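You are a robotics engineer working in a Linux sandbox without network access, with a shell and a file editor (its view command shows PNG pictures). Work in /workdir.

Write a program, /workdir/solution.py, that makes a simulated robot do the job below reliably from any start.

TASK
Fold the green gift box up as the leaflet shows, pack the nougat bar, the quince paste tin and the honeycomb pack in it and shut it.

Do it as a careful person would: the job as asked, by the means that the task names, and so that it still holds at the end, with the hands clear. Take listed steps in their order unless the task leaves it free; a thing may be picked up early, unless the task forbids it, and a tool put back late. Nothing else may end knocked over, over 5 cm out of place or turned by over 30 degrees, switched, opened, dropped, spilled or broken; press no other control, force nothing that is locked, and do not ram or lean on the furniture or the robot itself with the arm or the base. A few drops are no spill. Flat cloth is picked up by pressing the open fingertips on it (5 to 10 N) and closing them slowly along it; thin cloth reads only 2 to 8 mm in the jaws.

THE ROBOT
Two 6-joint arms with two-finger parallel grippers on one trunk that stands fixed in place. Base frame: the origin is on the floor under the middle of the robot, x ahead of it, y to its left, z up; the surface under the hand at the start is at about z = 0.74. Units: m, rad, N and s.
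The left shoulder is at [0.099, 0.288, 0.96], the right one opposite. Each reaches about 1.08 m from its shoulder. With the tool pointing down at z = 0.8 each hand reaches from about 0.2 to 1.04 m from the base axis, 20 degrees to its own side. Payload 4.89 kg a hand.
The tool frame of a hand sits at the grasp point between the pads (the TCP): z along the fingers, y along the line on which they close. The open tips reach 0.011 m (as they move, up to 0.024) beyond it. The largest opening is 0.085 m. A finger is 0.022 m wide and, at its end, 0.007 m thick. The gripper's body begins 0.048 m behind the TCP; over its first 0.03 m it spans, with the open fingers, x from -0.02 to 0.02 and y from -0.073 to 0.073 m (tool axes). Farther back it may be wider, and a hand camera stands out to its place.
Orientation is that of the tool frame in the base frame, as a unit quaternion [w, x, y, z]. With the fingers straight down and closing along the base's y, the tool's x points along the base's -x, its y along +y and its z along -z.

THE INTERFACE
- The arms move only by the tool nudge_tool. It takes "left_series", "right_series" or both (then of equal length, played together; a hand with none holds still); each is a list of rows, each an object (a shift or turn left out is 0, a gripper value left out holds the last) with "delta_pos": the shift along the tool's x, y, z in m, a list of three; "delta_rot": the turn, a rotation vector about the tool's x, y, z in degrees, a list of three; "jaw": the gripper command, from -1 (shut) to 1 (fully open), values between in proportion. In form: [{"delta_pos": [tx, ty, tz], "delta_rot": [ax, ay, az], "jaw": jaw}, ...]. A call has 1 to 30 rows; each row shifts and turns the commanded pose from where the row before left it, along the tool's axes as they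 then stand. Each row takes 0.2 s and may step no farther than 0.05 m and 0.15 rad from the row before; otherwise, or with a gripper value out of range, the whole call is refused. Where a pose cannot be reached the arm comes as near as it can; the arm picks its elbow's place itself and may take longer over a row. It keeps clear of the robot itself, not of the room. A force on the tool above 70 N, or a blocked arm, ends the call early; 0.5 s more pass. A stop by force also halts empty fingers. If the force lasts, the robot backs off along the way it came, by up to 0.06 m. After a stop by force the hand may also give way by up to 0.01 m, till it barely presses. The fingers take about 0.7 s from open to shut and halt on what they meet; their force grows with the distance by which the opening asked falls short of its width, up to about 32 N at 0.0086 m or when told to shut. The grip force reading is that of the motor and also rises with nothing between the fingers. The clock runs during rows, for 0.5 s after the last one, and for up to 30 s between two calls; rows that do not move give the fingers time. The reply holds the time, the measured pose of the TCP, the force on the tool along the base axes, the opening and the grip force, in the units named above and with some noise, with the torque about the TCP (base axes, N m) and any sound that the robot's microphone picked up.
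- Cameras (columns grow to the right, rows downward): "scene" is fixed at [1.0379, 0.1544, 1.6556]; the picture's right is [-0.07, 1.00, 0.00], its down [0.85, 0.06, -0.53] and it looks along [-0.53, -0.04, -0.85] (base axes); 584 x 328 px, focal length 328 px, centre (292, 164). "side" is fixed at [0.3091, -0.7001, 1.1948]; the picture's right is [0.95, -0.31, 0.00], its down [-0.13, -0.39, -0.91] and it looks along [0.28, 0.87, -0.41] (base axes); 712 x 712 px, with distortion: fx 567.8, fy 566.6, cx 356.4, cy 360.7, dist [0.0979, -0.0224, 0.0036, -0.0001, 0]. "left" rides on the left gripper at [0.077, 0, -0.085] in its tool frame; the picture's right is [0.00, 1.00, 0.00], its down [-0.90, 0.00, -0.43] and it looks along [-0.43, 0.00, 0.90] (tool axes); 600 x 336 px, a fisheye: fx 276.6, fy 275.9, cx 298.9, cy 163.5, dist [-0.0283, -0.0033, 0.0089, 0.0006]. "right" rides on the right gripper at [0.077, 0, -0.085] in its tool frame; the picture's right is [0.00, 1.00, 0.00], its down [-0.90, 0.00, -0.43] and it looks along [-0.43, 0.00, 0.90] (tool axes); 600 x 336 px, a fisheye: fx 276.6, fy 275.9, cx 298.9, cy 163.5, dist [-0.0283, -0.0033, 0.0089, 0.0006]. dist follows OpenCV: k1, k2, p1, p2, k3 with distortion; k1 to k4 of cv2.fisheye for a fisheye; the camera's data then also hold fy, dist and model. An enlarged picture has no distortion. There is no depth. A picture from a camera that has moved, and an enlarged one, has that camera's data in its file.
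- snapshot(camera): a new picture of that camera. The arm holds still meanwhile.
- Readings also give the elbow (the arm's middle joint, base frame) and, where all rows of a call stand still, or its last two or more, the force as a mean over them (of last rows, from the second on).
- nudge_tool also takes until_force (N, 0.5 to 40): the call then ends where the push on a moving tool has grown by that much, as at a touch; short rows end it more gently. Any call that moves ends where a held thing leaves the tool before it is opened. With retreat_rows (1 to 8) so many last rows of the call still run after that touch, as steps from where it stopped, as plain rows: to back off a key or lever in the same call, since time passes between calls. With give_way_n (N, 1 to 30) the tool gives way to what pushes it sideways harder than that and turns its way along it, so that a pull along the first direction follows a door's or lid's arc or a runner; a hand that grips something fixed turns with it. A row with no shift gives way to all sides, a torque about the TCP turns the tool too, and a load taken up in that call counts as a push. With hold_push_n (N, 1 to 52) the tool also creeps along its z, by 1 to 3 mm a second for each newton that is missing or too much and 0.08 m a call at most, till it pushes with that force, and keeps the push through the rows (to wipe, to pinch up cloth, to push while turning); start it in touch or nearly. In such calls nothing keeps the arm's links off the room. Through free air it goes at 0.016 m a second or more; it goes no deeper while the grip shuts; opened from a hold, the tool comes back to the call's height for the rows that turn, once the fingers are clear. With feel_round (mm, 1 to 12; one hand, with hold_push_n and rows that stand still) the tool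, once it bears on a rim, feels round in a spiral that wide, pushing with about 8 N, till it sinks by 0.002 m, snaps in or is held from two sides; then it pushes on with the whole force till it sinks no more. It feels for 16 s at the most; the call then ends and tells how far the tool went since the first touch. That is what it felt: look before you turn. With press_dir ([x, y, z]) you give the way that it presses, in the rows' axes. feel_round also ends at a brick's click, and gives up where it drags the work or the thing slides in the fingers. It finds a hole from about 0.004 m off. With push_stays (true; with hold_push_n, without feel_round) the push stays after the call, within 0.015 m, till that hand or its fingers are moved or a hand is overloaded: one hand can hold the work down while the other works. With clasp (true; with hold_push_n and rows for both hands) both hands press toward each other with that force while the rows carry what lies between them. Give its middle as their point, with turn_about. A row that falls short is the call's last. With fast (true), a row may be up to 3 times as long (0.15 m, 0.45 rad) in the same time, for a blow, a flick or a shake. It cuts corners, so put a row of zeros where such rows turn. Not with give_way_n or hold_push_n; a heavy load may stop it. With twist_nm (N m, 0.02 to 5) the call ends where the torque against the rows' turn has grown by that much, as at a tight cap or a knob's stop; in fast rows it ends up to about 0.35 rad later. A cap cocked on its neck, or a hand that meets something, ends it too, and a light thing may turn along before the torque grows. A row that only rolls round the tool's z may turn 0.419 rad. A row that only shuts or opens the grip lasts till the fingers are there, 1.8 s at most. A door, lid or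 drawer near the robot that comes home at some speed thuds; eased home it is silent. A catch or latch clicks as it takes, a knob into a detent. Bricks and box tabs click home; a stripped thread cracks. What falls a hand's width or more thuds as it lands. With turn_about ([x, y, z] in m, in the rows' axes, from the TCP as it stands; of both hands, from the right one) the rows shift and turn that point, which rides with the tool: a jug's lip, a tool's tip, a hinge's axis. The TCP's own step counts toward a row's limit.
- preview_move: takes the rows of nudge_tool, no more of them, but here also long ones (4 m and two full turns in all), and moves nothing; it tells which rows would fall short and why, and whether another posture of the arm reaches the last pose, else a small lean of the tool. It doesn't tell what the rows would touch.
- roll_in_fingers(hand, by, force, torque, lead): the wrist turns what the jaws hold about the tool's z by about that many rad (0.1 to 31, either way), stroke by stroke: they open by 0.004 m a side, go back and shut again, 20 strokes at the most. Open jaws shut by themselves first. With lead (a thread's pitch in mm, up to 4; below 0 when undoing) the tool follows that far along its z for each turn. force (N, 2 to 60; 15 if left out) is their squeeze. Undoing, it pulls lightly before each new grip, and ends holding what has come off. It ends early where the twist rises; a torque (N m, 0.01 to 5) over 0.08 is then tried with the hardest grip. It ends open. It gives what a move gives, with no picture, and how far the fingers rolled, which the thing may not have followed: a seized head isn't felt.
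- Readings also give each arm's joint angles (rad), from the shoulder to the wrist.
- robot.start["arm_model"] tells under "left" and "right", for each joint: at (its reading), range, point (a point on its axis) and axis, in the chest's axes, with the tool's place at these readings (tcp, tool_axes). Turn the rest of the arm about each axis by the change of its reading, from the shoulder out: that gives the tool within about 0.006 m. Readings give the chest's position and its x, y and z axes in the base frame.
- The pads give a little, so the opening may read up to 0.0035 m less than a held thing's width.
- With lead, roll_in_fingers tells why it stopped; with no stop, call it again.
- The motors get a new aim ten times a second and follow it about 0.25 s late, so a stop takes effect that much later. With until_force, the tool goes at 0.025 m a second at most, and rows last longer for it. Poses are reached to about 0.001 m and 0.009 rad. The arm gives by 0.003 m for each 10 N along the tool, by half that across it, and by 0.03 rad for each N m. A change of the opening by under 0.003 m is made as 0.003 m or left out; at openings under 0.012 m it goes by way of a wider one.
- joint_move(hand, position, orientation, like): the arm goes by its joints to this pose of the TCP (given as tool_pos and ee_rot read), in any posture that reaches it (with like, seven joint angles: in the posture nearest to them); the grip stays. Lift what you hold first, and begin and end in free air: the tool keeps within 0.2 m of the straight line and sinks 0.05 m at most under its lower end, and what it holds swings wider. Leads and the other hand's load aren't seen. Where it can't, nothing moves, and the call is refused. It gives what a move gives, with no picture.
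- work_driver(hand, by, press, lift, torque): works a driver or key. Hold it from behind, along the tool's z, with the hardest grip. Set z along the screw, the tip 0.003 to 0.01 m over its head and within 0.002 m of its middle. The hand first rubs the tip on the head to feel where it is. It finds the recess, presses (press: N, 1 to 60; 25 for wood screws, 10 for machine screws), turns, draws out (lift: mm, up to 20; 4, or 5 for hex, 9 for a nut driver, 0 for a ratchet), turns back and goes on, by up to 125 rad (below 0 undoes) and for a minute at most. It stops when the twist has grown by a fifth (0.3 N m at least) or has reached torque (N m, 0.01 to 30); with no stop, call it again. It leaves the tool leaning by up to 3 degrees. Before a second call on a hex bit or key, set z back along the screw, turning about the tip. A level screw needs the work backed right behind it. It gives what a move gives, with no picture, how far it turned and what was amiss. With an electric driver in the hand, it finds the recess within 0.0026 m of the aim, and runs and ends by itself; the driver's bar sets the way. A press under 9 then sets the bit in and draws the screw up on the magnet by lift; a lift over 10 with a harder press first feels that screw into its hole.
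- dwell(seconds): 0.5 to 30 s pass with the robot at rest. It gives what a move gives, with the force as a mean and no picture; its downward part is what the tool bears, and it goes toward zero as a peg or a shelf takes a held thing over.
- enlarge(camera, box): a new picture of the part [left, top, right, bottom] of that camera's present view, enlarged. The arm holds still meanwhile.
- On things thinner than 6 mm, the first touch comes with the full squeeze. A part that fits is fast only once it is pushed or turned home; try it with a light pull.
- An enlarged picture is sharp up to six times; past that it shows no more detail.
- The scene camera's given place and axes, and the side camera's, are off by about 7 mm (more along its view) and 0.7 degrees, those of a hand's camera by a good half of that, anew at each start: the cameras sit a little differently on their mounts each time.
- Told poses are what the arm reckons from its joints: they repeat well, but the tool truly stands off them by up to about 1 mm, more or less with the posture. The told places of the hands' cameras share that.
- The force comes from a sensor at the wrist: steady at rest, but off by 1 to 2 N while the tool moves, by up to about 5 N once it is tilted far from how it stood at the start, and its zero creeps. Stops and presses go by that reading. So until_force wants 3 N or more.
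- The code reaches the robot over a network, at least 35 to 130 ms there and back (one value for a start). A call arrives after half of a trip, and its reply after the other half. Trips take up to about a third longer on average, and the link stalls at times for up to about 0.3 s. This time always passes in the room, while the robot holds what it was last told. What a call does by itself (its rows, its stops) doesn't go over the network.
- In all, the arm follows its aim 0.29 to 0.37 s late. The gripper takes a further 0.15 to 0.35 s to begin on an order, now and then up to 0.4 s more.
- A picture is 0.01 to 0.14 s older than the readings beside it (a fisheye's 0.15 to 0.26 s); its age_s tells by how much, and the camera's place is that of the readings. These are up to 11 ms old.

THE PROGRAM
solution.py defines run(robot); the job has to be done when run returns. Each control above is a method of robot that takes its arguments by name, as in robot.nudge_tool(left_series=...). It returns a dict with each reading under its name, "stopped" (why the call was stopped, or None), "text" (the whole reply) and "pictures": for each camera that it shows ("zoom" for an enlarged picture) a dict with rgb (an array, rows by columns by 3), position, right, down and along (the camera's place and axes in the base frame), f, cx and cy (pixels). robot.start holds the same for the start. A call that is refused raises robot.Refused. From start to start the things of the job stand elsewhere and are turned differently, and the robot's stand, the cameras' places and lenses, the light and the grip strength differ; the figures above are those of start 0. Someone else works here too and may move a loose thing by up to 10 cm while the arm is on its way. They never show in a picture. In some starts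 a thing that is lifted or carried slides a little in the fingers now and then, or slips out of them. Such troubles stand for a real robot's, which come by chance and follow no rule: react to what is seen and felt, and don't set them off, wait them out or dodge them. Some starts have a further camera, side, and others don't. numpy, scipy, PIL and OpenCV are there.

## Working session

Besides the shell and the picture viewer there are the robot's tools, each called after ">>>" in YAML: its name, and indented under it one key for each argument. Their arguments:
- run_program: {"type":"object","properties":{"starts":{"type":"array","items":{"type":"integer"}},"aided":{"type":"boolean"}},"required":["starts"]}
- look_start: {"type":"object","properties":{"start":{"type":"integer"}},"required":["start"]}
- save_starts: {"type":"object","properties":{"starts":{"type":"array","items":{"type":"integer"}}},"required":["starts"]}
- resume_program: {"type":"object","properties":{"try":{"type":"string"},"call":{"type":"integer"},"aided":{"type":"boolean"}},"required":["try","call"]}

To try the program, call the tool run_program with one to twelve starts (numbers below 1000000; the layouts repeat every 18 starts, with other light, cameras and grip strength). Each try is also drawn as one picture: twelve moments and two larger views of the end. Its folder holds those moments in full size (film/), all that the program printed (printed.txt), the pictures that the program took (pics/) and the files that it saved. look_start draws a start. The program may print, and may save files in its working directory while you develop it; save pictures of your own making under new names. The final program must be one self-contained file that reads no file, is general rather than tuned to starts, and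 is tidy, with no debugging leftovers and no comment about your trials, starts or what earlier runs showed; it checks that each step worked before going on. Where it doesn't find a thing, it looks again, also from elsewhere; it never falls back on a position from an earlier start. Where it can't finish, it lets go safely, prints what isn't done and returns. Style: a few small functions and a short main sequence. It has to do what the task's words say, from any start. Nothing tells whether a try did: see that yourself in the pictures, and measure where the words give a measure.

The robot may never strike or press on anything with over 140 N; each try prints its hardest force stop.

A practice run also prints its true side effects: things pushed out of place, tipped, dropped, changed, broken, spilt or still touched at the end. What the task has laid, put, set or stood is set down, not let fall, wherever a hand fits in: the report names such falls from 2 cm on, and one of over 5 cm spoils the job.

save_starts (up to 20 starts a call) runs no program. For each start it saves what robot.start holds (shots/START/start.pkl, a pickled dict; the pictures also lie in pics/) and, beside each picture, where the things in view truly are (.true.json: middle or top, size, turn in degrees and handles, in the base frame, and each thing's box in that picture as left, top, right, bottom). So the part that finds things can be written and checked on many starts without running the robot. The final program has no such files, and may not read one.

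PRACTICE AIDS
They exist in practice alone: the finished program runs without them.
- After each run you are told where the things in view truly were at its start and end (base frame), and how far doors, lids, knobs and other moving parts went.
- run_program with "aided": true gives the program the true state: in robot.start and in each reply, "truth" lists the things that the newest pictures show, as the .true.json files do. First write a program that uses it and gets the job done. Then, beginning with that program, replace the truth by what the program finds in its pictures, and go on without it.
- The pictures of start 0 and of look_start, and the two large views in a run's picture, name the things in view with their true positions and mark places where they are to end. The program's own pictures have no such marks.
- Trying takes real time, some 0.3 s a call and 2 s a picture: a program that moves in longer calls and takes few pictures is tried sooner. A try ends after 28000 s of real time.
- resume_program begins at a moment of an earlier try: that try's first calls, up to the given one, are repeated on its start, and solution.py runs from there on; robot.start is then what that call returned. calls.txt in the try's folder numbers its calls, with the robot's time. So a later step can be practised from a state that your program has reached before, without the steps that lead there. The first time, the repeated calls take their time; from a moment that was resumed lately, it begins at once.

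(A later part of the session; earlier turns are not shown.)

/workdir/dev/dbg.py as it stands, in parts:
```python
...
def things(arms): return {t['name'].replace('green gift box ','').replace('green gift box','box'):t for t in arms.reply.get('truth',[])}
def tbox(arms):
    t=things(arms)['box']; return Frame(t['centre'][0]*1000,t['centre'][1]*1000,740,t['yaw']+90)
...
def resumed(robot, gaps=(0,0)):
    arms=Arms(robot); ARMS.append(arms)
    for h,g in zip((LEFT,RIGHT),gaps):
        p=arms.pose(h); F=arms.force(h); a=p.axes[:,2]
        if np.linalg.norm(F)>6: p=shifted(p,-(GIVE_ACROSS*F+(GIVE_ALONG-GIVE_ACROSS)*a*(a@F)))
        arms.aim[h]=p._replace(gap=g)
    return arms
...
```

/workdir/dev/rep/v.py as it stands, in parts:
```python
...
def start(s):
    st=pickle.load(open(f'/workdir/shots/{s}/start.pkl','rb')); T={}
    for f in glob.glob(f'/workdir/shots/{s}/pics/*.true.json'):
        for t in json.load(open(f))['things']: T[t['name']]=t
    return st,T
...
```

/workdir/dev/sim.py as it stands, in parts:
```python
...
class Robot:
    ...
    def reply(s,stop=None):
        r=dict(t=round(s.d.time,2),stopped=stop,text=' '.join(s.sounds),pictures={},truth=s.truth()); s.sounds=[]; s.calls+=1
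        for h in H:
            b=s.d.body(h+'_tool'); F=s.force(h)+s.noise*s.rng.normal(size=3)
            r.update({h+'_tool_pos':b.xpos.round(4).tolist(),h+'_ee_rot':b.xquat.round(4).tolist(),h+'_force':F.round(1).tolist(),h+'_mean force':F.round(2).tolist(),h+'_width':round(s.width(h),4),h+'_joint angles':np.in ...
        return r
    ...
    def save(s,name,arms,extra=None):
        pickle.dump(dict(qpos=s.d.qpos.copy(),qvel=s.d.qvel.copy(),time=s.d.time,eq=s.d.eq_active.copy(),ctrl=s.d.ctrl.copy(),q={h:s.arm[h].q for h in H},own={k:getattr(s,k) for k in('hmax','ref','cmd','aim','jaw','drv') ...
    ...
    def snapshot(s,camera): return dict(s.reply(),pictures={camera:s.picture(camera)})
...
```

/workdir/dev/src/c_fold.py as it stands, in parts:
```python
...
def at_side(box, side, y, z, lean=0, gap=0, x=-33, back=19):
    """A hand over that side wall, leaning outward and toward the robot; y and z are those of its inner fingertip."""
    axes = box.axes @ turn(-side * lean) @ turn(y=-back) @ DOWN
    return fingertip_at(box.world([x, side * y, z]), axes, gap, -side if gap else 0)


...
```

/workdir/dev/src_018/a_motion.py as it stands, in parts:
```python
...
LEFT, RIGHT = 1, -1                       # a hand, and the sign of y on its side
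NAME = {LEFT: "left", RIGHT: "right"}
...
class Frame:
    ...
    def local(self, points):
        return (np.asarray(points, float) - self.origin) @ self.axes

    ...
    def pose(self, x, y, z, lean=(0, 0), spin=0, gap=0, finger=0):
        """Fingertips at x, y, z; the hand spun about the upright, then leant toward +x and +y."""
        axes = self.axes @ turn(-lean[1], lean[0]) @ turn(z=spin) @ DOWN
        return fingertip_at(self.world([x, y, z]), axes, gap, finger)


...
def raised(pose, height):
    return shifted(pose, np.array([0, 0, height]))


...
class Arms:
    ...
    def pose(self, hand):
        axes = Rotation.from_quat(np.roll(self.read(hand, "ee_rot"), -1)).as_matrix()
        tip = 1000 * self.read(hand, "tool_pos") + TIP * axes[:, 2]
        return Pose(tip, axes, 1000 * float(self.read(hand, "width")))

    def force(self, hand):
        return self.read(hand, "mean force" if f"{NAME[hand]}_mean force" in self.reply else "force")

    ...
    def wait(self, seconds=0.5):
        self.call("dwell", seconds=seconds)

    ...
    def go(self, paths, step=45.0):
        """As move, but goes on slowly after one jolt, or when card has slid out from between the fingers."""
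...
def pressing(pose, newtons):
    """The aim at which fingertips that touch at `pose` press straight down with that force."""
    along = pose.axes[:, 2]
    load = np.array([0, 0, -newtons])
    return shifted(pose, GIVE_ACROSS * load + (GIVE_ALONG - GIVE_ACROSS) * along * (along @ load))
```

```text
truly, parts that move: green gift box right back ear turns from 90 (shut) to 0 (open) degrees: 0 at the start, -45.9 to 150.7 on the way, 89.6 at the end; green gift box right lid wing turns from 90 (shut) to 0 (open) degrees: 0 at the start, 0 to 96.4 on the way, 88.6 at the end; green gift box right wall top turns from 90 (shut) to 0 (open) degrees: 0 at the start, -0.1 to 93.7 on the way, 92.3 at the end; green gift box right inner wall turns from 90 (shut) to 0 (open) degrees: 0 at the start, 0 to 134 on the way, 87.5 at the end; green gift box right outer wall turns from 90 (shut) to 0 (open) degrees: 0 at the start, 0 to 90.5 on the way, 89.6 at the end; green gift box right front ear turns from 90 (shut) to 0 (open) degrees: -0 at the start, -65.7 to 153.2 on the way, 89.6 at the end; green gift box front wall turns from 90 (shut) to 0 (open) degrees: 0 at the start, 0 to 157.3 on the way, 89.2 at the end; green gift box back wall turns from 90 (shut) to 0 (open) degrees: -0 at the start, -0 to 153.1 on the way, 91.2 at the end
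The box is folded, packed and shut.

start 36007: the program ran to its end; ended at 529 s after 280 calls; force stops 0; side effects: none; picture: runs/021_start36007/film.png
truly, at the start (base frame, m): green gift box middle [0.575, -0.001, 0.741], turned -59.0 degrees; nougat bar middle [0.556, -0.389, 0.749], turned 51.0 degrees; green gift box inside top [0.578, 0.001, 0.743], turned -59.0 degrees; quince paste tin middle [0.579, 0.404, 0.749], turned 152.0 degrees; honeycomb pack middle [0.715, 0.42, 0.749], turned -159.0 degrees; green gift box right inner wall middle [0.683, -0.184, 0.741], turned to 0.0 degrees (shut 90.0, open 0.0); green gift box right wall top middle [0.665, -0.153, 0.741], turned to 0.0 degrees (shut 90.0, open 0.0); green gift box left back ear middle [0.591, 0.165, 0.741], turned to 0.0 degrees (shut 90.0, open 0.0); green gift box left lid wing middle [0.684, 0.204, 0.741], turned to 0.0 degrees (shut 90.0, open 0.0); green gift box right front ear middle [0.559, -0.167, 0.741], turned to -0.0 degrees (shut 90.0, open 0.0); green gift box right outer wall middle [0.646, -0.122, 0.741], turned to 0.0 degrees (shut 90.0, open 0.0); green gift box left inner wall middle [0.467, 0.182, 0.741], turned to 0.0 degrees (shut 90.0, open 0.0); green gift box left wall top middle [0.485, 0.152, 0.741], turned to 0.0 degrees (shut 90.0, open 0.0); green gift box left outer wall middle [0.503, 0.121, 0.741], turned to 0.0 degrees (shut 90.0, open 0.0); green gift box right back ear middle [0.728, -0.067, 0.741], turned to 0.0 degrees (shut 90.0, open 0.0); green gift box front wall middle [0.49, -0.051, 0.741], turned to 0.0 degrees (shut 90.0, open 0.0)
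truly, at the end (base frame, m): green gift box middle [0.618, 0.001, 0.741], turned -87.0 degrees; nougat bar middle [0.613, -0.002, 0.752], turned 93.0 degrees; green gift box inside top [0.622, 0.001, 0.743], turned -87.0 degrees; quince paste tin middle [0.615, 0.003, 0.77], turned 93.0 degrees; honeycomb pack middle [0.615, 0.004, 0.788], turned 93.0 degrees; green gift box right wall top middle [0.623, -0.104, 0.807], turned to 87.5 degrees (shut 90.0, open 0.0); green gift box left wall top middle [0.614, 0.106, 0.807], turned to 80.5 degrees (shut 90.0, open 0.0); green gift box right front ear middle [0.586, -0.106, 0.773], turned to 89.6 degrees (shut 90.0, open 0.0); green gift box right lid wing middle [0.622, -0.096, 0.782], turned to 89.0 degrees (shut 90.0, open 0.0); green gift box left front ear middle [0.577, 0.104, 0.773], turned to 89.6 degrees (shut 90.0, open 0.0); green gift box left lid wing middle [0.613, 0.098, 0.782], turned to 89.0 degrees (shut 90.0, open 0.0); green gift box right outer wall middle [0.623, -0.107, 0.774], turned to 89.6 degrees (shut 90.0, open 0.0); green gift box left outer wall middle [0.614, 0.109, 0.774], turned to 89.6 degrees (shut 90.0, open 0.0); green gift box left inner wall middle [0.614, 0.102, 0.776], turned to 98.8 degrees (shut 90.0, open 0.0); green gift box right inner wall middle [0.623, -0.1, 0.775], turned to 91.9 degrees (shut 90.0, open 0.0); green gift box right back ear middle [0.659, -0.102, 0.772], turned to 89.6 degrees (shut 90.0, open 0.0)
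truly, parts that move: green gift box right inner wall turns from 90 (shut) to 0 (open) degrees: 0 at the start, 0 to 131.1 on the way, 91.9 at the end; green gift box right wall top turns from 90 (shut) to 0 (open) degrees: 0 at the start, -0.6 to 88.7 on the way, 87.5 at the end; green gift box left back ear turns from 90 (shut) to 0 (open) degrees: 0 at the start, -51.3 to 152.6 on the way, 89.6 at the end; green gift box left lid wing turns from 90 (shut) to 0 (open) degrees: 0 at the start, 0 to 95.4 on the way, 89 at the end; green gift box right front ear turns from 90 (shut) to 0 (open) degrees: -0 at the start, -66.7 to 154.6 on the way, 89.6 at the end; green gift box right outer wall turns from 90 (shut) to 0 (open) degrees: 0 at the start, 0 to 90.5 on the way, 89.6 at the end; green gift box left inner wall turns from 90 (shut) to 0 (open) degrees: 0 at the start, 0 to 131.6 on the way, 98.8 at the end; green gift box left wall top turns from 90 (shut) to 0 (open) degrees: 0 at the start, 0 to 83.3 on the way, 80.5 at the end
The box is folded, packed and shut.

start 54008: the program ran to its end; ended at 511 s after 286 calls; force stops 0; side effects: none; picture: runs/021_start54008/film.png
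truly, at the start (base frame, m): green gift box middle [0.611, -0.052, 0.741], turned -133.0 degrees; nougat bar middle [0.612, -0.483, 0.749], turned 113.0 degrees; green gift box inside top [0.613, -0.055, 0.743], turned -133.0 degrees; quince paste tin middle [0.569, 0.268, 0.749], turned 40.0 degrees; honeycomb pack middle [0.759, 0.262, 0.749], turned 107.0 degrees; green gift box left front ear middle [0.632, 0.113, 0.741], turned to -0.0 degrees (shut 90.0, open 0.0); green gift box left inner wall middle [0.756, 0.102, 0.741], turned to 0.0 degrees (shut 90.0, open 0.0); green gift box left wall top middle [0.732, 0.076, 0.741], turned to 0.0 degrees (shut 90.0, open 0.0); green gift box left outer wall middle [0.707, 0.05, 0.741], turned to 0.0 degrees (shut 90.0, open 0.0); green gift box right lid wing middle [0.671, -0.276, 0.741], turned to 0.0 degrees (shut 90.0, open 0.0); green gift box front wall middle [0.539, 0.016, 0.741], turned to 0.0 degrees (shut 90.0, open 0.0); green gift box tuck flap middle [0.822, -0.252, 0.741], turned to -0.0 degrees (shut 90.0, open 0.0); green gift box right back ear middle [0.589, -0.217, 0.741], turned to 0.0 degrees (shut 90.0, open 0.0); green gift box lid middle [0.753, -0.187, 0.741], turned to 0.0 degrees (shut 90.0, open 0.0); green gift box left back ear middle [0.774, -0.021, 0.741], turned to 0.0 degrees (shut 90.0, open 0.0); green gift box back wall middle [0.683, -0.12, 0.741], turned to -0.0 degrees (shut 90.0, open 0.0)
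truly, at the end (base frame, m): green gift box middle [0.621, -0.001, 0.741], turned -90.0 degrees; nougat bar middle [0.614, -0.004, 0.752], turned -90.0 degrees; green gift box inside top [0.625, -0.001, 0.743], turned -90.0 degrees; quince paste tin middle [0.617, -0.002, 0.77], turned -89.0 degrees; honeycomb pack middle [0.616, 0.0, 0.788], turned 91.0 degrees; green gift box left wall top middle [0.62, 0.104, 0.807], turned to 80.4 degrees (shut 90.0, open 0.0); green gift box right wall top middle [0.621, -0.106, 0.807], turned to 83.6 degrees (shut 90.0, open 0.0); green gift box left front ear middle [0.583, 0.104, 0.773], turned to 89.6 degrees (shut 90.0, open 0.0); green gift box left lid wing middle [0.619, 0.096, 0.782], turned to 89.0 degrees (shut 90.0, open 0.0); green gift box right front ear middle [0.585, -0.107, 0.773], turned to 89.6 degrees (shut 90.0, open 0.0); green gift box right lid wing middle [0.62, -0.099, 0.782], turned to 89.0 degrees (shut 90.0, open 0.0); green gift box left outer wall middle [0.62, 0.107, 0.774], turned to 89.7 degrees (shut 90.0, open 0.0); green gift box left inner wall middle [0.62, 0.1, 0.776], turned to 98.9 degrees (shut 90.0, open 0.0); green gift box right outer wall middle [0.622, -0.11, 0.774], turned to 89.6 degrees (shut 90.0, open 0.0); green gift box right inner wall middle [0.621, -0.103, 0.775], turned to 95.7 degrees (shut 90.0, open 0.0); green gift box left back ear middle [0.656, 0.104, 0.772], turned to 89.6 degrees (shut 90.0, open 0.0)
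truly, parts that move: green gift box left front ear turns from 90 (shut) to 0 (open) degrees: -0 at the start, -68 to 154.3 on the way, 89.6 at the end; green gift box left inner wall turns from 90 (shut) to 0 (open) degrees: 0 at the start, 0 to 137.7 on the way, 98.9 at the end; green gift box left wall top turns from 90 (shut) to 0 (open) degrees: 0 at the start, 0 to 83.7 on the way, 80.4 at the end; green gift box left outer wall turns from 90 (shut) to 0 (open) degrees: 0 at the start, 0 to 90.5 on the way, 89.7 at the end; green gift box right lid wing turns from 90 (shut) to 0 (open) degrees: 0 at the start, 0 to 96.5 on the way, 89 at the end; green gift box front wall turns from 90 (shut) to 0 (open) degrees: 0 at the start, 0 to 158 on the way, 89.2 at the end; green gift box tuck flap turns from 90 (shut) to 0 (open) degrees: -0 at the start, -0 to 105.7 on the way, 90.3 at the end; green gift box right back ear turns from 90 (shut) to 0 (open) degrees: 0 at the start, -48.7 to 151.1 on the way, 89.6 at the end
The box is folded, packed and shut.

start 90010: the program ran to its end; ended at 492 s after 261 calls; force stops 0; side effects: none; picture: runs/021_start90010/film.png
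truly, at the start (base frame, m): green gift box middle [0.683, -0.092, 0.741], turned -48.0 degrees; nougat bar middle [0.636, -0.356, 0.749], turned 108.0 degrees; green gift box inside top [0.686, -0.089, 0.743], turned -48.0 degrees; quince paste tin middle [0.686, 0.312, 0.749], turned -106.0 degrees; honeycomb pack middle [0.705, 0.448, 0.749], turned 65.0 degrees; green gift box front wall middle [0.61, -0.159, 0.741], turned to 0.0 degrees (shut 90.0, open 0.0); green gift box left front ear middle [0.52, -0.058, 0.741], turned to -0.0 degrees (shut 90.0, open 0.0); green gift box right front ear middle [0.702, -0.258, 0.741], turned to -0.0 degrees (shut 90.0, open 0.0); green gift box left inner wall middle [0.54, 0.065, 0.741], turned to 0.0 degrees (shut 90.0, open 0.0); green gift box left outer wall middle [0.588, 0.012, 0.741], turned to 0.0 degrees (shut 90.0, open 0.0); green gift box left wall top middle [0.564, 0.039, 0.741], turned to 0.0 degrees (shut 90.0, open 0.0); green gift box right outer wall middle [0.778, -0.196, 0.741], turned to 0.0 degrees (shut 90.0, open 0.0); green gift box left back ear middle [0.665, 0.073, 0.741], turned to 0.0 degrees (shut 90.0, open 0.0); green gift box right wall top middle [0.802, -0.223, 0.741], turned to 0.0 degrees (shut 90.0, open 0.0); green gift box left lid wing middle [0.748, 0.131, 0.741], turned to 0.0 degrees (shut 90.0, open 0.0); green gift box back wall middle [0.757, -0.025, 0.741], turned to -0.0 degrees (shut 90.0, open 0.0)
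truly, at the end (base frame, m): green gift box middle [0.605, -0.005, 0.741], turned -86.0 degrees; nougat bar middle [0.6, -0.007, 0.752], turned -87.0 degrees; green gift box inside top [0.609, -0.005, 0.743], turned -86.0 degrees; quince paste tin middle [0.601, -0.007, 0.77], turned 94.0 degrees; honeycomb pack middle [0.603, -0.004, 0.788], turned -86.0 degrees; green gift box right wall top middle [0.612, -0.11, 0.807], turned to 89.3 degrees (shut 90.0, open 0.0); green gift box left wall top middle [0.599, 0.1, 0.807], turned to 87.3 degrees (shut 90.0, open 0.0); green gift box right front ear middle [0.575, -0.112, 0.773], turned to 89.6 degrees (shut 90.0, open 0.0); green gift box left front ear middle [0.562, 0.098, 0.773], turned to 89.6 degrees (shut 90.0, open 0.0); green gift box right lid wing middle [0.611, -0.102, 0.781], turned to 88.8 degrees (shut 90.0, open 0.0); green gift box left lid wing middle [0.599, 0.092, 0.781], turned to 88.8 degrees (shut 90.0, open 0.0); green gift box right outer wall middle [0.612, -0.113, 0.774], turned to 89.6 degrees (shut 90.0, open 0.0); green gift box left outer wall middle [0.599, 0.103, 0.774], turned to 89.6 degrees (shut 90.0, open 0.0); green gift box right inner wall middle [0.612, -0.106, 0.775], turned to 90.2 degrees (shut 90.0, open 0.0); green gift box left inner wall middle [0.599, 0.096, 0.775], turned to 92.3 degrees (shut 90.0, open 0.0); green gift box right back ear middle [0.648, -0.108, 0.772], turned to 89.6 degrees (shut 90.0, open 0.0)
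truly, parts that move: green gift box front wall turns from 90 (shut) to 0 (open) degrees: 0 at the start, 0 to 158 on the way, 89.2 at the end; green gift box left front ear turns from 90 (shut) to 0 (open) degrees: -0 at the start, -68.1 to 153.9 on the way, 89.6 at the end; green gift box right front ear turns from 90 (shut) to 0 (open) degrees: -0 at the start, -68.1 to 153.5 on the way, 89.6 at the end; green gift box left inner wall turns from 90 (shut) to 0 (open) degrees: 0 at the start, 0 to 136.1 on the way, 92.3 at the end; green gift box left outer wall turns from 90 (shut) to 0 (open) degrees: 0 at the start, 0 to 90.5 on the way, 89.6 at the end; green gift box left wall top turns from 90 (shut) to 0 (open) degrees: 0 at the start, -0.5 to 88.7 on the way, 87.3 at the end; green gift box right outer wall turns from 90 (shut) to 0 (open) degrees: 0 at the start, 0 to 90.5 on the way, 89.6 at the end; green gift box left back ear turns from 90 (shut) to 0 (open) degrees: 0 at the start, -41.7 to 149.9 on the way, 89.6 at the end
The box is folded, packed and shut.

start 180012: the program ran to its end; ended at 547 s after 287 calls; force stops 0; side effects: none; picture: runs/021_start180012/film.png
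truly, at the start (base frame, m): green gift box middle [0.732, -0.09, 0.741], turned -13.0 degrees; nougat bar middle [0.753, -0.34, 0.749], turned 24.0 degrees; green gift box inside top [0.732, -0.086, 0.743], turned -13.0 degrees; quince paste tin middle [0.579, 0.441, 0.749], turned -159.0 degrees; honeycomb pack middle [0.693, 0.351, 0.749], turned 174.0 degrees; green gift box left front ear middle [0.578, -0.156, 0.741], turned to -0.0 degrees (shut 90.0, open 0.0); green gift box front wall middle [0.71, -0.186, 0.741], turned to 0.0 degrees (shut 90.0, open 0.0); green gift box left outer wall middle [0.594, -0.059, 0.741], turned to 0.0 degrees (shut 90.0, open 0.0); green gift box left wall top middle [0.559, -0.051, 0.741], turned to 0.0 degrees (shut 90.0, open 0.0); green gift box left inner wall middle [0.525, -0.043, 0.741], turned to 0.0 degrees (shut 90.0, open 0.0); green gift box left back ear middle [0.621, 0.035, 0.741], turned to 0.0 degrees (shut 90.0, open 0.0); green gift box right front ear middle [0.842, -0.215, 0.741], turned to -0.0 degrees (shut 90.0, open 0.0); green gift box left lid wing middle [0.657, 0.13, 0.741], turned to 0.0 degrees (shut 90.0, open 0.0); green gift box back wall middle [0.753, 0.007, 0.741], turned to -0.0 degrees (shut 90.0, open 0.0); green gift box tuck flap middle [0.795, 0.193, 0.741], turned to -0.0 degrees (shut 90.0, open 0.0); green gift box right outer wall middle [0.869, -0.121, 0.741], turned to 0.0 degrees (shut 90.0, open 0.0)
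truly, at the end (base frame, m): green gift box middle [0.61, -0.004, 0.741], turned -85.0 degrees; nougat bar middle [0.605, -0.006, 0.752], turned 95.0 degrees; green gift box inside top [0.614, -0.003, 0.743], turned -85.0 degrees; quince paste tin middle [0.607, -0.004, 0.77], turned 95.0 degrees; honeycomb pack middle [0.608, -0.003, 0.788], turned 94.0 degrees; green gift box right wall top middle [0.618, -0.109, 0.807], turned to 81.2 degrees (shut 90.0, open 0.0); green gift box left wall top middle [0.602, 0.101, 0.807], turned to 82.9 degrees (shut 90.0, open 0.0); green gift box right front ear middle [0.581, -0.111, 0.773], turned to 89.6 degrees (shut 90.0, open 0.0); green gift box left front ear middle [0.565, 0.098, 0.773], turned to 89.6 degrees (shut 90.0, open 0.0); green gift box right lid wing middle [0.617, -0.101, 0.781], turned to 89.0 degrees (shut 90.0, open 0.0); green gift box left lid wing middle [0.601, 0.093, 0.781], turned to 89.0 degrees (shut 90.0, open 0.0); green gift box right outer wall middle [0.619, -0.112, 0.774], turned to 89.6 degrees (shut 90.0, open 0.0); green gift box left outer wall middle [0.601, 0.104, 0.774], turned to 89.6 degrees (shut 90.0, open 0.0); green gift box right inner wall middle [0.618, -0.105, 0.776], turned to 98.1 degrees (shut 90.0, open 0.0); green gift box left inner wall middle [0.602, 0.097, 0.775], turned to 96.4 degrees (shut 90.0, open 0.0); green gift box right back ear middle [0.654, -0.106, 0.772], turned to 89.6 degrees (shut 90.0, open 0.0)
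truly, parts that move: green gift box left front ear turns from 90 (shut) to 0 (open) degrees: -0 at the start, -64.5 to 152.2 on the way, 89.6 at the end; green gift box front wall turns from 90 (shut) to 0 (open) degrees: 0 at the start, 0 to 157 on the way, 89.2 at the end; green gift box left outer wall turns from 90 (shut) to 0 (open) degrees: 0 at the start, 0 to 90.5 on the way, 89.6 at the end; green gift box left wall top turns from 90 (shut) to 0 (open) degrees: 0 at the start, -0.5 to 84.2 on the way, 82.9 at the end; green gift box left inner wall turns from 90 (shut) to 0 (open) degrees: 0 at the start, 0 to 132.3 on the way, 96.4 at the end; green gift box left back ear turns from 90 (shut) to 0 (open) degrees: 0 at the start, -41.5 to 151.2 on the way, 89.6 at the end; green gift box right front ear turns from 90 (shut) to 0 (open) degrees: -0 at the start, -64.5 to 153.1 on the way, 89.6 at the end; green gift box left lid wing turns from 90 (shut) to 0 (open) degrees: 0 at the start, -0.3 to 95.8 on the way, 89 at the end
The box is folded, packed and shut.
```

```bash
cd /workdir; python3 - <<'E'
from PIL import Image, ImageDraw
import glob
S=[307, 328, 349, 368, 388, 408, 7201, 18004, 36007, 54008, 90010, 180012]
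sheet=Image.new('RGB',(4*480,3*360))
for i,s in enumerate(S):
    f=sorted(glob.glob(f'runs/021_start{s}/film/*.png'))[-1]
    im=Image.open(f).convert('RGB')
    w,h=im.size
    c=im.crop((int(w*.3),int(h*.25),int(w*.7),int(h*.25+w*.3))).resize((480,360),Image.LANCZOS)
    ImageDraw.Draw(c).text((4,4),str(s),fill='yellow')
    sheet.paste(c,((i%4)*480,(i//4)*360))
sheet.save('dev/end021.png')
E
head -5 runs/021_start18004/calls.txt | cut -c1-300; grep -n -i -E "stop|force" runs/021_start18004/calls.txt | cut -c1-250 | head -20; ls dev dev/exp dev/rep
```

```text
1 2.0 s nudge_tool
2 3.1 s dwell
3 3.2 s snapshot
4 3.3 s snapshot
5 4.4 s dwell
dev:
cam.py
dbg.py
e1.py
e2.py
e3.py
e4.py
e5.py
e6.py
e7.py
e8.py
end020.png
end021.png
exp
final.py
final_020.py
last.sh
lib.py
mk.sh
rep
roll.py
sheet.py
sim.py
src
src_016
src_018

dev/exp:
ear1.py
tab1.py

dev/rep:
c1.py
c2.py
cl.py
clear.py
f.sh
h.py
many.sh
p.py
r.py
smoke.py
t1.py
t2.py
t3.py
t4.py
t5.py
t6.py
t7.py
t8.py
t9.py
v.py
v1.py
v2.py
v3.py
v4.py
v5.py
```

View /workdir/dev/end021.png

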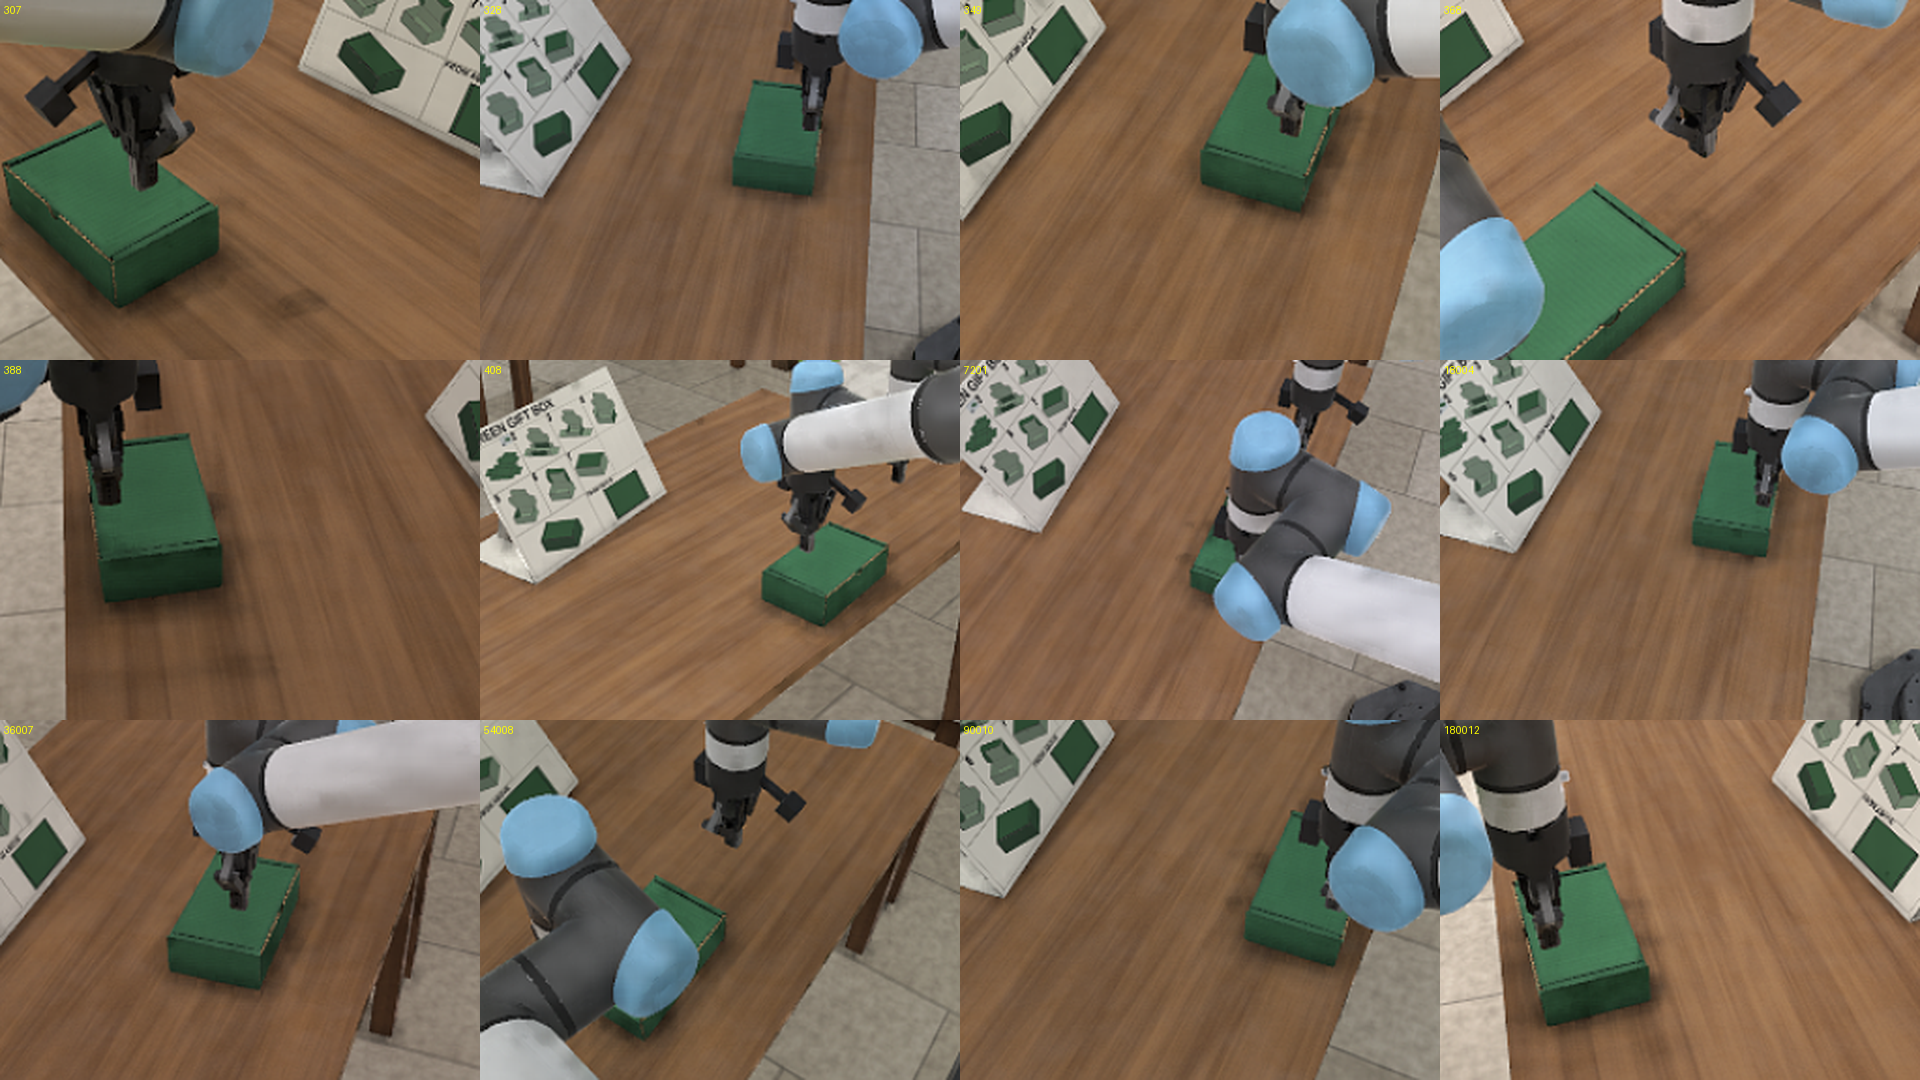

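```bash
cd /workdir; cat dev/exp/tab1.py; echo ------; cat dev/dbg.py; echo -----; cat dev/mk.sh; cat dev/final.py
```

```text
def fine(arms, tag, side, box):
    T=things(arms); n=NAME[side]; g=lambda k:T.get(n+' '+k,{}).get('now',np.nan)
    new=arms.reply['text']; b=tbox(arms) if 'box' in T else box
    print(tag,'OW %.1f WT %.1f IW %.1f FE %.1f BE %.1f'%(g('outer wall'),g('wall top'),g('inner wall'),g('front ear'),g('back ear')),'top',b.local(arms.pose(side).tip),arms.force(side),'foot',b.local(arms.pose(-side).tip),arms.force(-side),'CLICK'*('click' in new))
def tab_zoom(arms,box,side,hand,x):
    ZP[NAME[hand]]=arms.robot.snapshot(camera=NAME[hand])['pictures'][NAME[hand]]
    pic=ZP[NAME[hand]]; Q=(box.world([x,side*101,6])/1000-pic['position'])@np.column_stack([pic['right'],pic['down'],pic['along']])
    r=np.hypot(*Q[:2]); a=np.arctan2(r,Q[2]); u,v=pic['cx']+pic['f']*a*Q[0]/r,pic['cy']+pic['f']*a*Q[1]/r
    arms.robot.enlarge(camera=NAME[hand],box=[int(max(0,u-60)),int(max(0,v-45)),int(min(600,u+60)),int(min(336,v+45))])
def run(robot):
    side=RIGHT; arms=resumed(robot); box=Frame(502.9,-3.2,TABLE,0.9).moved(y=-side*0)
    def foot(y, z):
        return box.pose(-1, side * y, z, (-1, -side * 43))
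    arms.wait(); fine(arms,'start',side,box)
    tab_zoom(arms,box,side,-side,-38)
    loose, top = opened(at_side(box, side, DOUBLE_Y, 36), 19), at_side(box, side, 103.5, 74)
    arms.go({side: [loose, raised(loose, 48), raised(top, 12)]}); fine(arms,'let go',side,box)
    arms.go({side: [top]}, step=4); fine(arms,'top',side,box)
    for f in (10,20,38):
        arms.go({side: [pressing(top, f)]*2}, step=4); fine(arms,f'press {f}',side,box)
    tab_zoom(arms,box,side,-side,-38)
    arms.go({side: [top]}, step=4); fine(arms,'top',side,box)
    arms.go({-side: [pressing(foot(99, 7.1), 22)]*2}, step=3); fine(arms,'foot 99',side,box)
    arms.go({side: [pressing(top, 38)]*2}, step=4); fine(arms,'press 38',side,box)
    tab_zoom(arms,box,side,-side,-38)
    arms.go({side: [pressing(top, 70)]*2}, step=2); fine(arms,'press 70',side,box)
    for y in (96,93,90,87):
        arms.go({side: [top]}, step=4)
        arms.go({-side: [pressing(foot(y, 7.1), 22)]*2}, step=3); fine(arms,f'foot {y}',side,box)
        arms.go({side: [pressing(top, 38)]*2}, step=4); fine(arms,'press 38',side,box)
------
np.set_printoptions(precision=1, suppress=True, linewidth=200)
XE=[350,490,410,430,460,390,540,410,400,400,510,510,530,550,490,450,400,390]
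ARMS=[]; HEARD=['']
def log(*a):
    if ARMS and 'sheet' in dir(ARMS[0].robot): return print(*a)
    with open('log.txt','a') as f: print(*a,file=f)
def things(arms): return {t['name'].replace('green gift box ','').replace('green gift box','box'):t for t in arms.reply.get('truth',[])}
def tbox(arms):
    t=things(arms)['box']; return Frame(t['centre'][0]*1000,t['centre'][1]*1000,740,t['yaw']+90)
def angle_of(arms,n): return things(arms).get(n,{}).get('now',np.nan)
def real_dbg(tag):
    arms=ARMS[0]; T=things(arms); ab=lambda n:''.join(w[0] for w in n.split()).upper() if ' ' in n else n
    new=arms.heard[len(HEARD[0]):] if arms.heard.startswith(HEARD[0]) else arms.heard; HEARD[0]=arms.heard; snd=re.findall(r'[^.\n]*(?:click|thud|crack|sound|heard|short|left the tool)[^.\n]*',new)
    log(f"[{arms.reply['t']:.0f}s] {tag} |",' '.join(f"{ab(n)}={t['now']:.0f}" for n,t in sorted(T.items()) if 'now' in t and abs(t['now'])>0.6),'|',*([T['box']['centre'],T['box']['yaw']+90,T['box']['tilt']] if 'box' in T else []),'L',arms.force(LEFT),'R',arms.force(RIGHT),*snd)
def zoom(arms,P,half=170,cam=None):
    pics={**(arms.robot.start.get('pictures') or {}),**ZP}
    for cam in ([cam] if cam else ['side','scene']):
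        pic=pics.get(cam)
        if pic is None: continue
        Q=(np.array(P)/1000-pic['position'])@np.column_stack([pic['right'],pic['down'],pic['along']])
        u,v=pic['cx']+pic['f']*Q[0]/Q[2],pic['cy']+pic['f']*Q[1]/Q[2]; w=pic['f']*half/1000/Q[2]; H,W=pic['rgb'].shape[:2]
        arms.robot.enlarge(camera=cam,box=[int(max(0,u-w)),int(max(0,v-w)),int(min(W,u+w)),int(min(H,v+w))])
ZP={}
def resumed(robot, gaps=(0,0)):
    arms=Arms(robot); ARMS.append(arms)
    for h,g in zip((LEFT,RIGHT),gaps):
        p=arms.pose(h); F=arms.force(h); a=p.axes[:,2]
        if np.linalg.norm(F)>6: p=shifted(p,-(GIVE_ACROSS*F+(GIVE_ALONG-GIVE_ACROSS)*a*(a@F)))
        arms.aim[h]=p._replace(gap=g)
    return arms
def look_zoom(arms,P,half=150,cams=('side',)):
    for cam in cams:
        try:
            if cam not in ZP: ZP[cam]=arms.robot.snapshot(camera=cam)['pictures'][cam]
        except Exception as e: log('no',cam); continue
        zoom(arms,P,half,cam)
def begin(arms): ARMS[:]=[arms]; dbg('start')
FALLBACK=True
def checked(box,tag):
    T=things(ARMS[0])
    if 'box' not in T: log('   . no truth',tag,box.origin[:2],round(box.yaw,1)); return box
    t=tbox(ARMS[0]); e=t.local(box.origin)[:2]; a=wrap(box.yaw-t.yaw); bad=tag!='felt' and (np.abs(e).max()>4 or abs(a)>2)
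    log(f'   . {tag} at',box.origin[:2],f'{box.yaw:.1f} error',e,f'{a:.1f}','BADFIT'*int(bad)); return box
def seen_good(s,good):
    T=things(ARMS[0])
    if good.name not in T: return s
    t=T[good.name]; t=Frame(t['centre'][0]*1000,t['centre'][1]*1000,740,t['yaw']); log('   . good',good.name,'error',t.local(s.origin)[:2],f'{wrap(s.yaw-t.yaw,180):.1f}'); return s
def peek(arms,box):
    if 'sheet' in dir(arms.robot): return
    for cam in ('side','scene'):
        if cam in arms.robot.start.get('pictures',{}): zoom(arms,box.world([0,0,70]),200,cam)
def note(t): log('   .',t)
dbg=real_dbg
-----
#!/bin/bash
cd /workdir/dev; { for f in src/[a-y]_*.py; do cat $f; echo; echo; done; cat dbg.py; cat ${1:-src/z_main.py}; } > ../solution.py; python3 -m py_compile ../solution.py
import re
HEAD='''"""Folds the green gift box, packs the nougat bar, the quince paste tin and the honeycomb pack in it and shuts it.

Lengths are in mm and angles in degrees. In the box's frame the origin is the middle of its base, x runs from the
front wall to the lid and y to the left. The sizes of the box and of the goods are known; their places are seen.
"""
'''
TITLES={'a_motion':None,'b_sight':'Seeing','c_fold':'Folding','d_place':'Sliding and packing','e_lid':'Shutting the lid','z_main':'The job'}
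parts=[]
for n,t in TITLES.items():
    s=open(f'/workdir/dev/src/{n}.py').read().strip('\n')
    s='\n'.join(l for l in s.split('\n') if not re.match(r'\s*(dbg|note|begin|peek)\(|.*: dbg\(',l))
    s=re.sub(r"checked\((.*), '\w+'\)",r'\1',s); s=s.replace('seen_good(seen, good)','seen')
    if t: s=f'# ---- {t} ----\n\n'+('\n' if s.startswith('def') else '')+s
    parts.append(s)
open('/workdir/solution.py','w').write(HEAD+'\n\n\n'.join(parts)+'\n')
```

```bash
cd /workdir; python3 - <<'E'
def load(s):
    L=[l.split() for l in open(f'runs/021_start{s}/calls.txt')]
    return [(int(l[0]),float(l[1]),l[3]) for l in L]
for s in (18004,328):
    L=load(s); prev=0; out=[]; line=''
    for n,t,c in L:
        d=t-prev; prev=t
        if c=='snapshot': line+=' S'
        elif c=='dwell': line+=f' w{d:.0f}'
        else:
            if line.endswith('S'): out.append(line); line=f'[{n} {t:.0f}s]'
            line+=f' {d:.1f}'
    out.append(line); print(s); print('\n'.join(out))
E
```

```text
18004
 2.0 w1 S S w1 S
[7 8s] 4.0 w1 S S
[11 14s] 4.1 w1 S S
[15 21s] 5.5 w1 S
[18 23s] 1.2 3.3 1.7 2.9 2.0 2.5 1.4 3.6 w1 S S
[29 45s] 2.7 1.3 1.1 6.8 4.1 1.0 2.1 w1 S S
[39 64s] 2.1 w1 S S S
[44 69s] 2.9 w1 S S
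[48 72s] 1.4 1.3 2.3 1.1 1.7 w1 S S
[56 81s] 1.5 1.2 1.3 1.1 1.7 w1 S S
[64 91s] 3.8 1.1 3.7 2.0 1.5 1.7 1.0 2.5 4.2 3.5 w5 3.4 3.9 w1 S
[79 128s] 2.4 1.2 3.4 4.1 2.5 w5 6.1 w1 S
[88 153s] 2.1 2.9 1.3 w1 S
[93 162s] 3.6 3.8 w4 2.5 2.3 3.5 w4 3.3 1.9 w1 S
[104 190s] 1.8 3.1 1.2 w1 S
[109 199s] 3.6 3.9 w4 2.4 2.3 3.5 w4 2.6 1.9 w1 S
[120 227s] 3.0 2.8 2.7 1.7 w1 S
[126 240s] 4.6 1.1 0.9 3.6 6.7 1.3 3.5 3.1 4.1 1.9 1.5 3.4 1.9 1.4 1.5 2.5 1.5 1.6 1.4 2.5 1.1 w1 S
[149 291s] 3.7 1.1 1.0 4.3 7.6 1.3 3.4 3.1 4.4 1.7 2.9 2.0 1.3 1.5 2.3 1.5 1.4 2.1 w1 S S
[170 339s] 4.0 1.3 1.9 1.7 w1 S S
[177 349s] 3.4 w1 S
[180 351s] 1.1 3.3 1.1 2.5 1.0 w1 S
[187 364s] 3.8 4.5 1.7 2.3 3.3 w1 S S
[195 380s] 2.7 w1 S
[198 382s] 1.1 3.3 1.7 3.9 1.1 w1 S
[205 396s] 3.0 3.8 1.6 1.3 3.3 w1 S S
[213 411s] 3.1 w1 S
[216 414s] 1.5 w1 S
[219 416s] 1.8 w1 S
[222 419s] 1.1 3.4 1.7 3.4 1.6 1.3 1.9 w1 S
[231 435s] 1.7 w1 S
[234 437s] 1.1 3.4 1.1 1.4 1.1 w1 S
[241 448s] 2.9 2.8 1.5 1.2 3.3 w1 S S
[249 460s] 1.1 w1 S S
[253 465s] 4.0 1.4 1.5 2.5 3.1 w4 1.7 2.5 1.9 3.2 2.3 3.3 2.7 2.1 3.3 4.1 1.1 1.7 3.2 2.3 1.5 4.5 2.3 2.7 1.8 w3 3.1 w1 S S
[283 534s] 1.2 w1 S S
328
 2.4 w1 S S w1 S
[7 9s] 4.1 w1 S S
[11 14s] 4.2 w1 S S
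[15 20s] 5.1 w1 S
[18 23s] 1.2 3.4 1.7 2.3 2.0 1.7 1.5 3.6 w1 S S
[29 43s] 2.7 1.3 5.6 1.1 2.9 w1 S S
[37 57s] 2.2 w1 S S S
[42 62s] 3.9 w1 S S
[46 65s] 1.4 1.3 2.5 1.2 2.5 w1 S S
[54 75s] 1.5 1.3 1.3 1.1 1.5 w1 S S
[62 83s] 1.5 1.3 1.2 1.1 1.5 w1 S S
[70 93s] 3.9 1.1 3.7 1.5 1.4 1.7 1.1 2.5 2.9 2.9 w5 2.1 3.3 w1 S
[85 126s] 2.5 1.3 2.4 4.2 2.5 w4 5.3 w1 S
[94 150s] 3.1 2.1 1.3 w1 S
[99 158s] 2.9 3.9 w4 2.5 2.3 3.5 w4 2.5 1.9 w1 S
[110 185s] 2.7 2.3 1.1 w1 S
[115 192s] 2.9 3.9 w4 2.5 2.3 3.5 w4 2.5 1.9 w1 S
[126 220s] 2.9 2.9 2.1 1.7 w1 S
[132 232s] 3.7 1.1 0.9 3.7 6.7 1.3 3.6 3.1 4.1 2.2 2.3 2.1 1.3 1.5 2.5 0.9 1.9 2.3 1.5 1.7 1.5 2.5 1.1 w1 S
[157 286s] 4.0 1.1 0.9 0.9 3.7 6.7 1.3 2.9 3.1 5.0 2.1 2.3 2.1 3.0 1.5 2.3 1.6 1.5 2.1 w1 S S
[179 335s] 3.5 1.3 1.6 1.9 w1 S S
[186 344s] 2.6 w1 S
[189 346s] 1.1 3.4 1.8 2.5 1.0 w1 S
[196 359s] 3.0 4.1 1.7 1.5 3.3 w1 S S
[204 374s] 2.8 w1 S
[207 376s] 1.1 3.4 1.7 4.1 1.1 w1 S
[214 391s] 3.9 3.8 1.7 2.2 3.3 w1 S S
[222 407s] 3.8 w1 S
[225 410s] 1.5 w1 S
[228 414s] 3.6 w1 S S S
[233 419s] 3.8 w1 S
[236 422s] 1.1 3.4 1.8 3.4 1.9 w1 S
[243 437s] 3.9 3.0 1.7 2.2 3.3 w1 S S
[251 450s] 1.2 w1 S S
[255 455s] 4.1 1.4 1.5 2.3 3.1 w4 1.7 1.9 1.9 3.3 2.0 3.1 2.7 2.1 3.4 3.4 1.1 1.7 3.3 2.3 1.5 4.5 1.5 2.9 1.9 w2 3.2 w1 S S
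[285 521s] 1.2 w1 S S
```

```bash
cd /workdir; cat > dev/exp/tab2.py <<'E'
def fine(arms, tag, side, box):
    T=things(arms); n=NAME[side]; g=lambda k:T.get(n+' '+k,{}).get('now',np.nan)
    new=arms.reply['text']; b=tbox(arms) if 'box' in T else box
    print(tag,'OW %.1f WT %.1f IW %.1f'%(g('outer wall'),g('wall top'),g('inner wall')),'top',b.local(arms.pose(side).tip),arms.force(side),'foot',b.local(arms.pose(-side).tip),arms.force(-side),'CLICK'*('click' in new))
def run(robot):
    side=LEFT; arms=resumed(robot)
    print(robot.start['text'][-500:])
    arms.wait(); arms.reply={**arms.reply,**{k:v for k,v in robot.snapshot(camera=NAME[-side]).items() if k=='truth'}}
    box=tbox(arms); print(box.origin,box.yaw); fine(arms,'start',side,box)
    def foot(y, z):
        return box.pose(-1, side * y, z, (-1, -side * 43))
    y0=side*box.local(arms.aim[side].tip)[1]; print('aim',box.local(arms.aim[side].tip),box.local(arms.aim[-side].tip))
    top=at_side(box, side, 101.5, 74)
    for f in (38,46,54):
        arms.go({side: [pressing(top, f)]*2}, step=4); fine(arms,f'press {f}',side,box)
    arms.go({side: [pressing(top, 38)]*2}, step=4)
    arms.go({-side: [foot(92, 14)]*2}, step=30); fine(arms,'foot off',side,box)
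    for f in (46,54,60):
        arms.go({side: [pressing(top, f)]*2}, step=4); fine(arms,f'press {f}',side,box)
    arms.go({side: [raised(top, 5)]*2}, step=10); fine(arms,'off',side,box)
E
sh dev/mk.sh exp/tab2.py; sed -n 168,176p runs/021_start328/calls.txt
```

```text
168 316.5 s nudge_tool
169 318.6 s nudge_tool
170 321.6 s nudge_tool
171 323.1 s nudge_tool
172 325.4 s nudge_tool
173 327.0 s nudge_tool
174 328.5 s nudge_tool
175 330.6 s nudge_tool
176 331.7 s dwell
```

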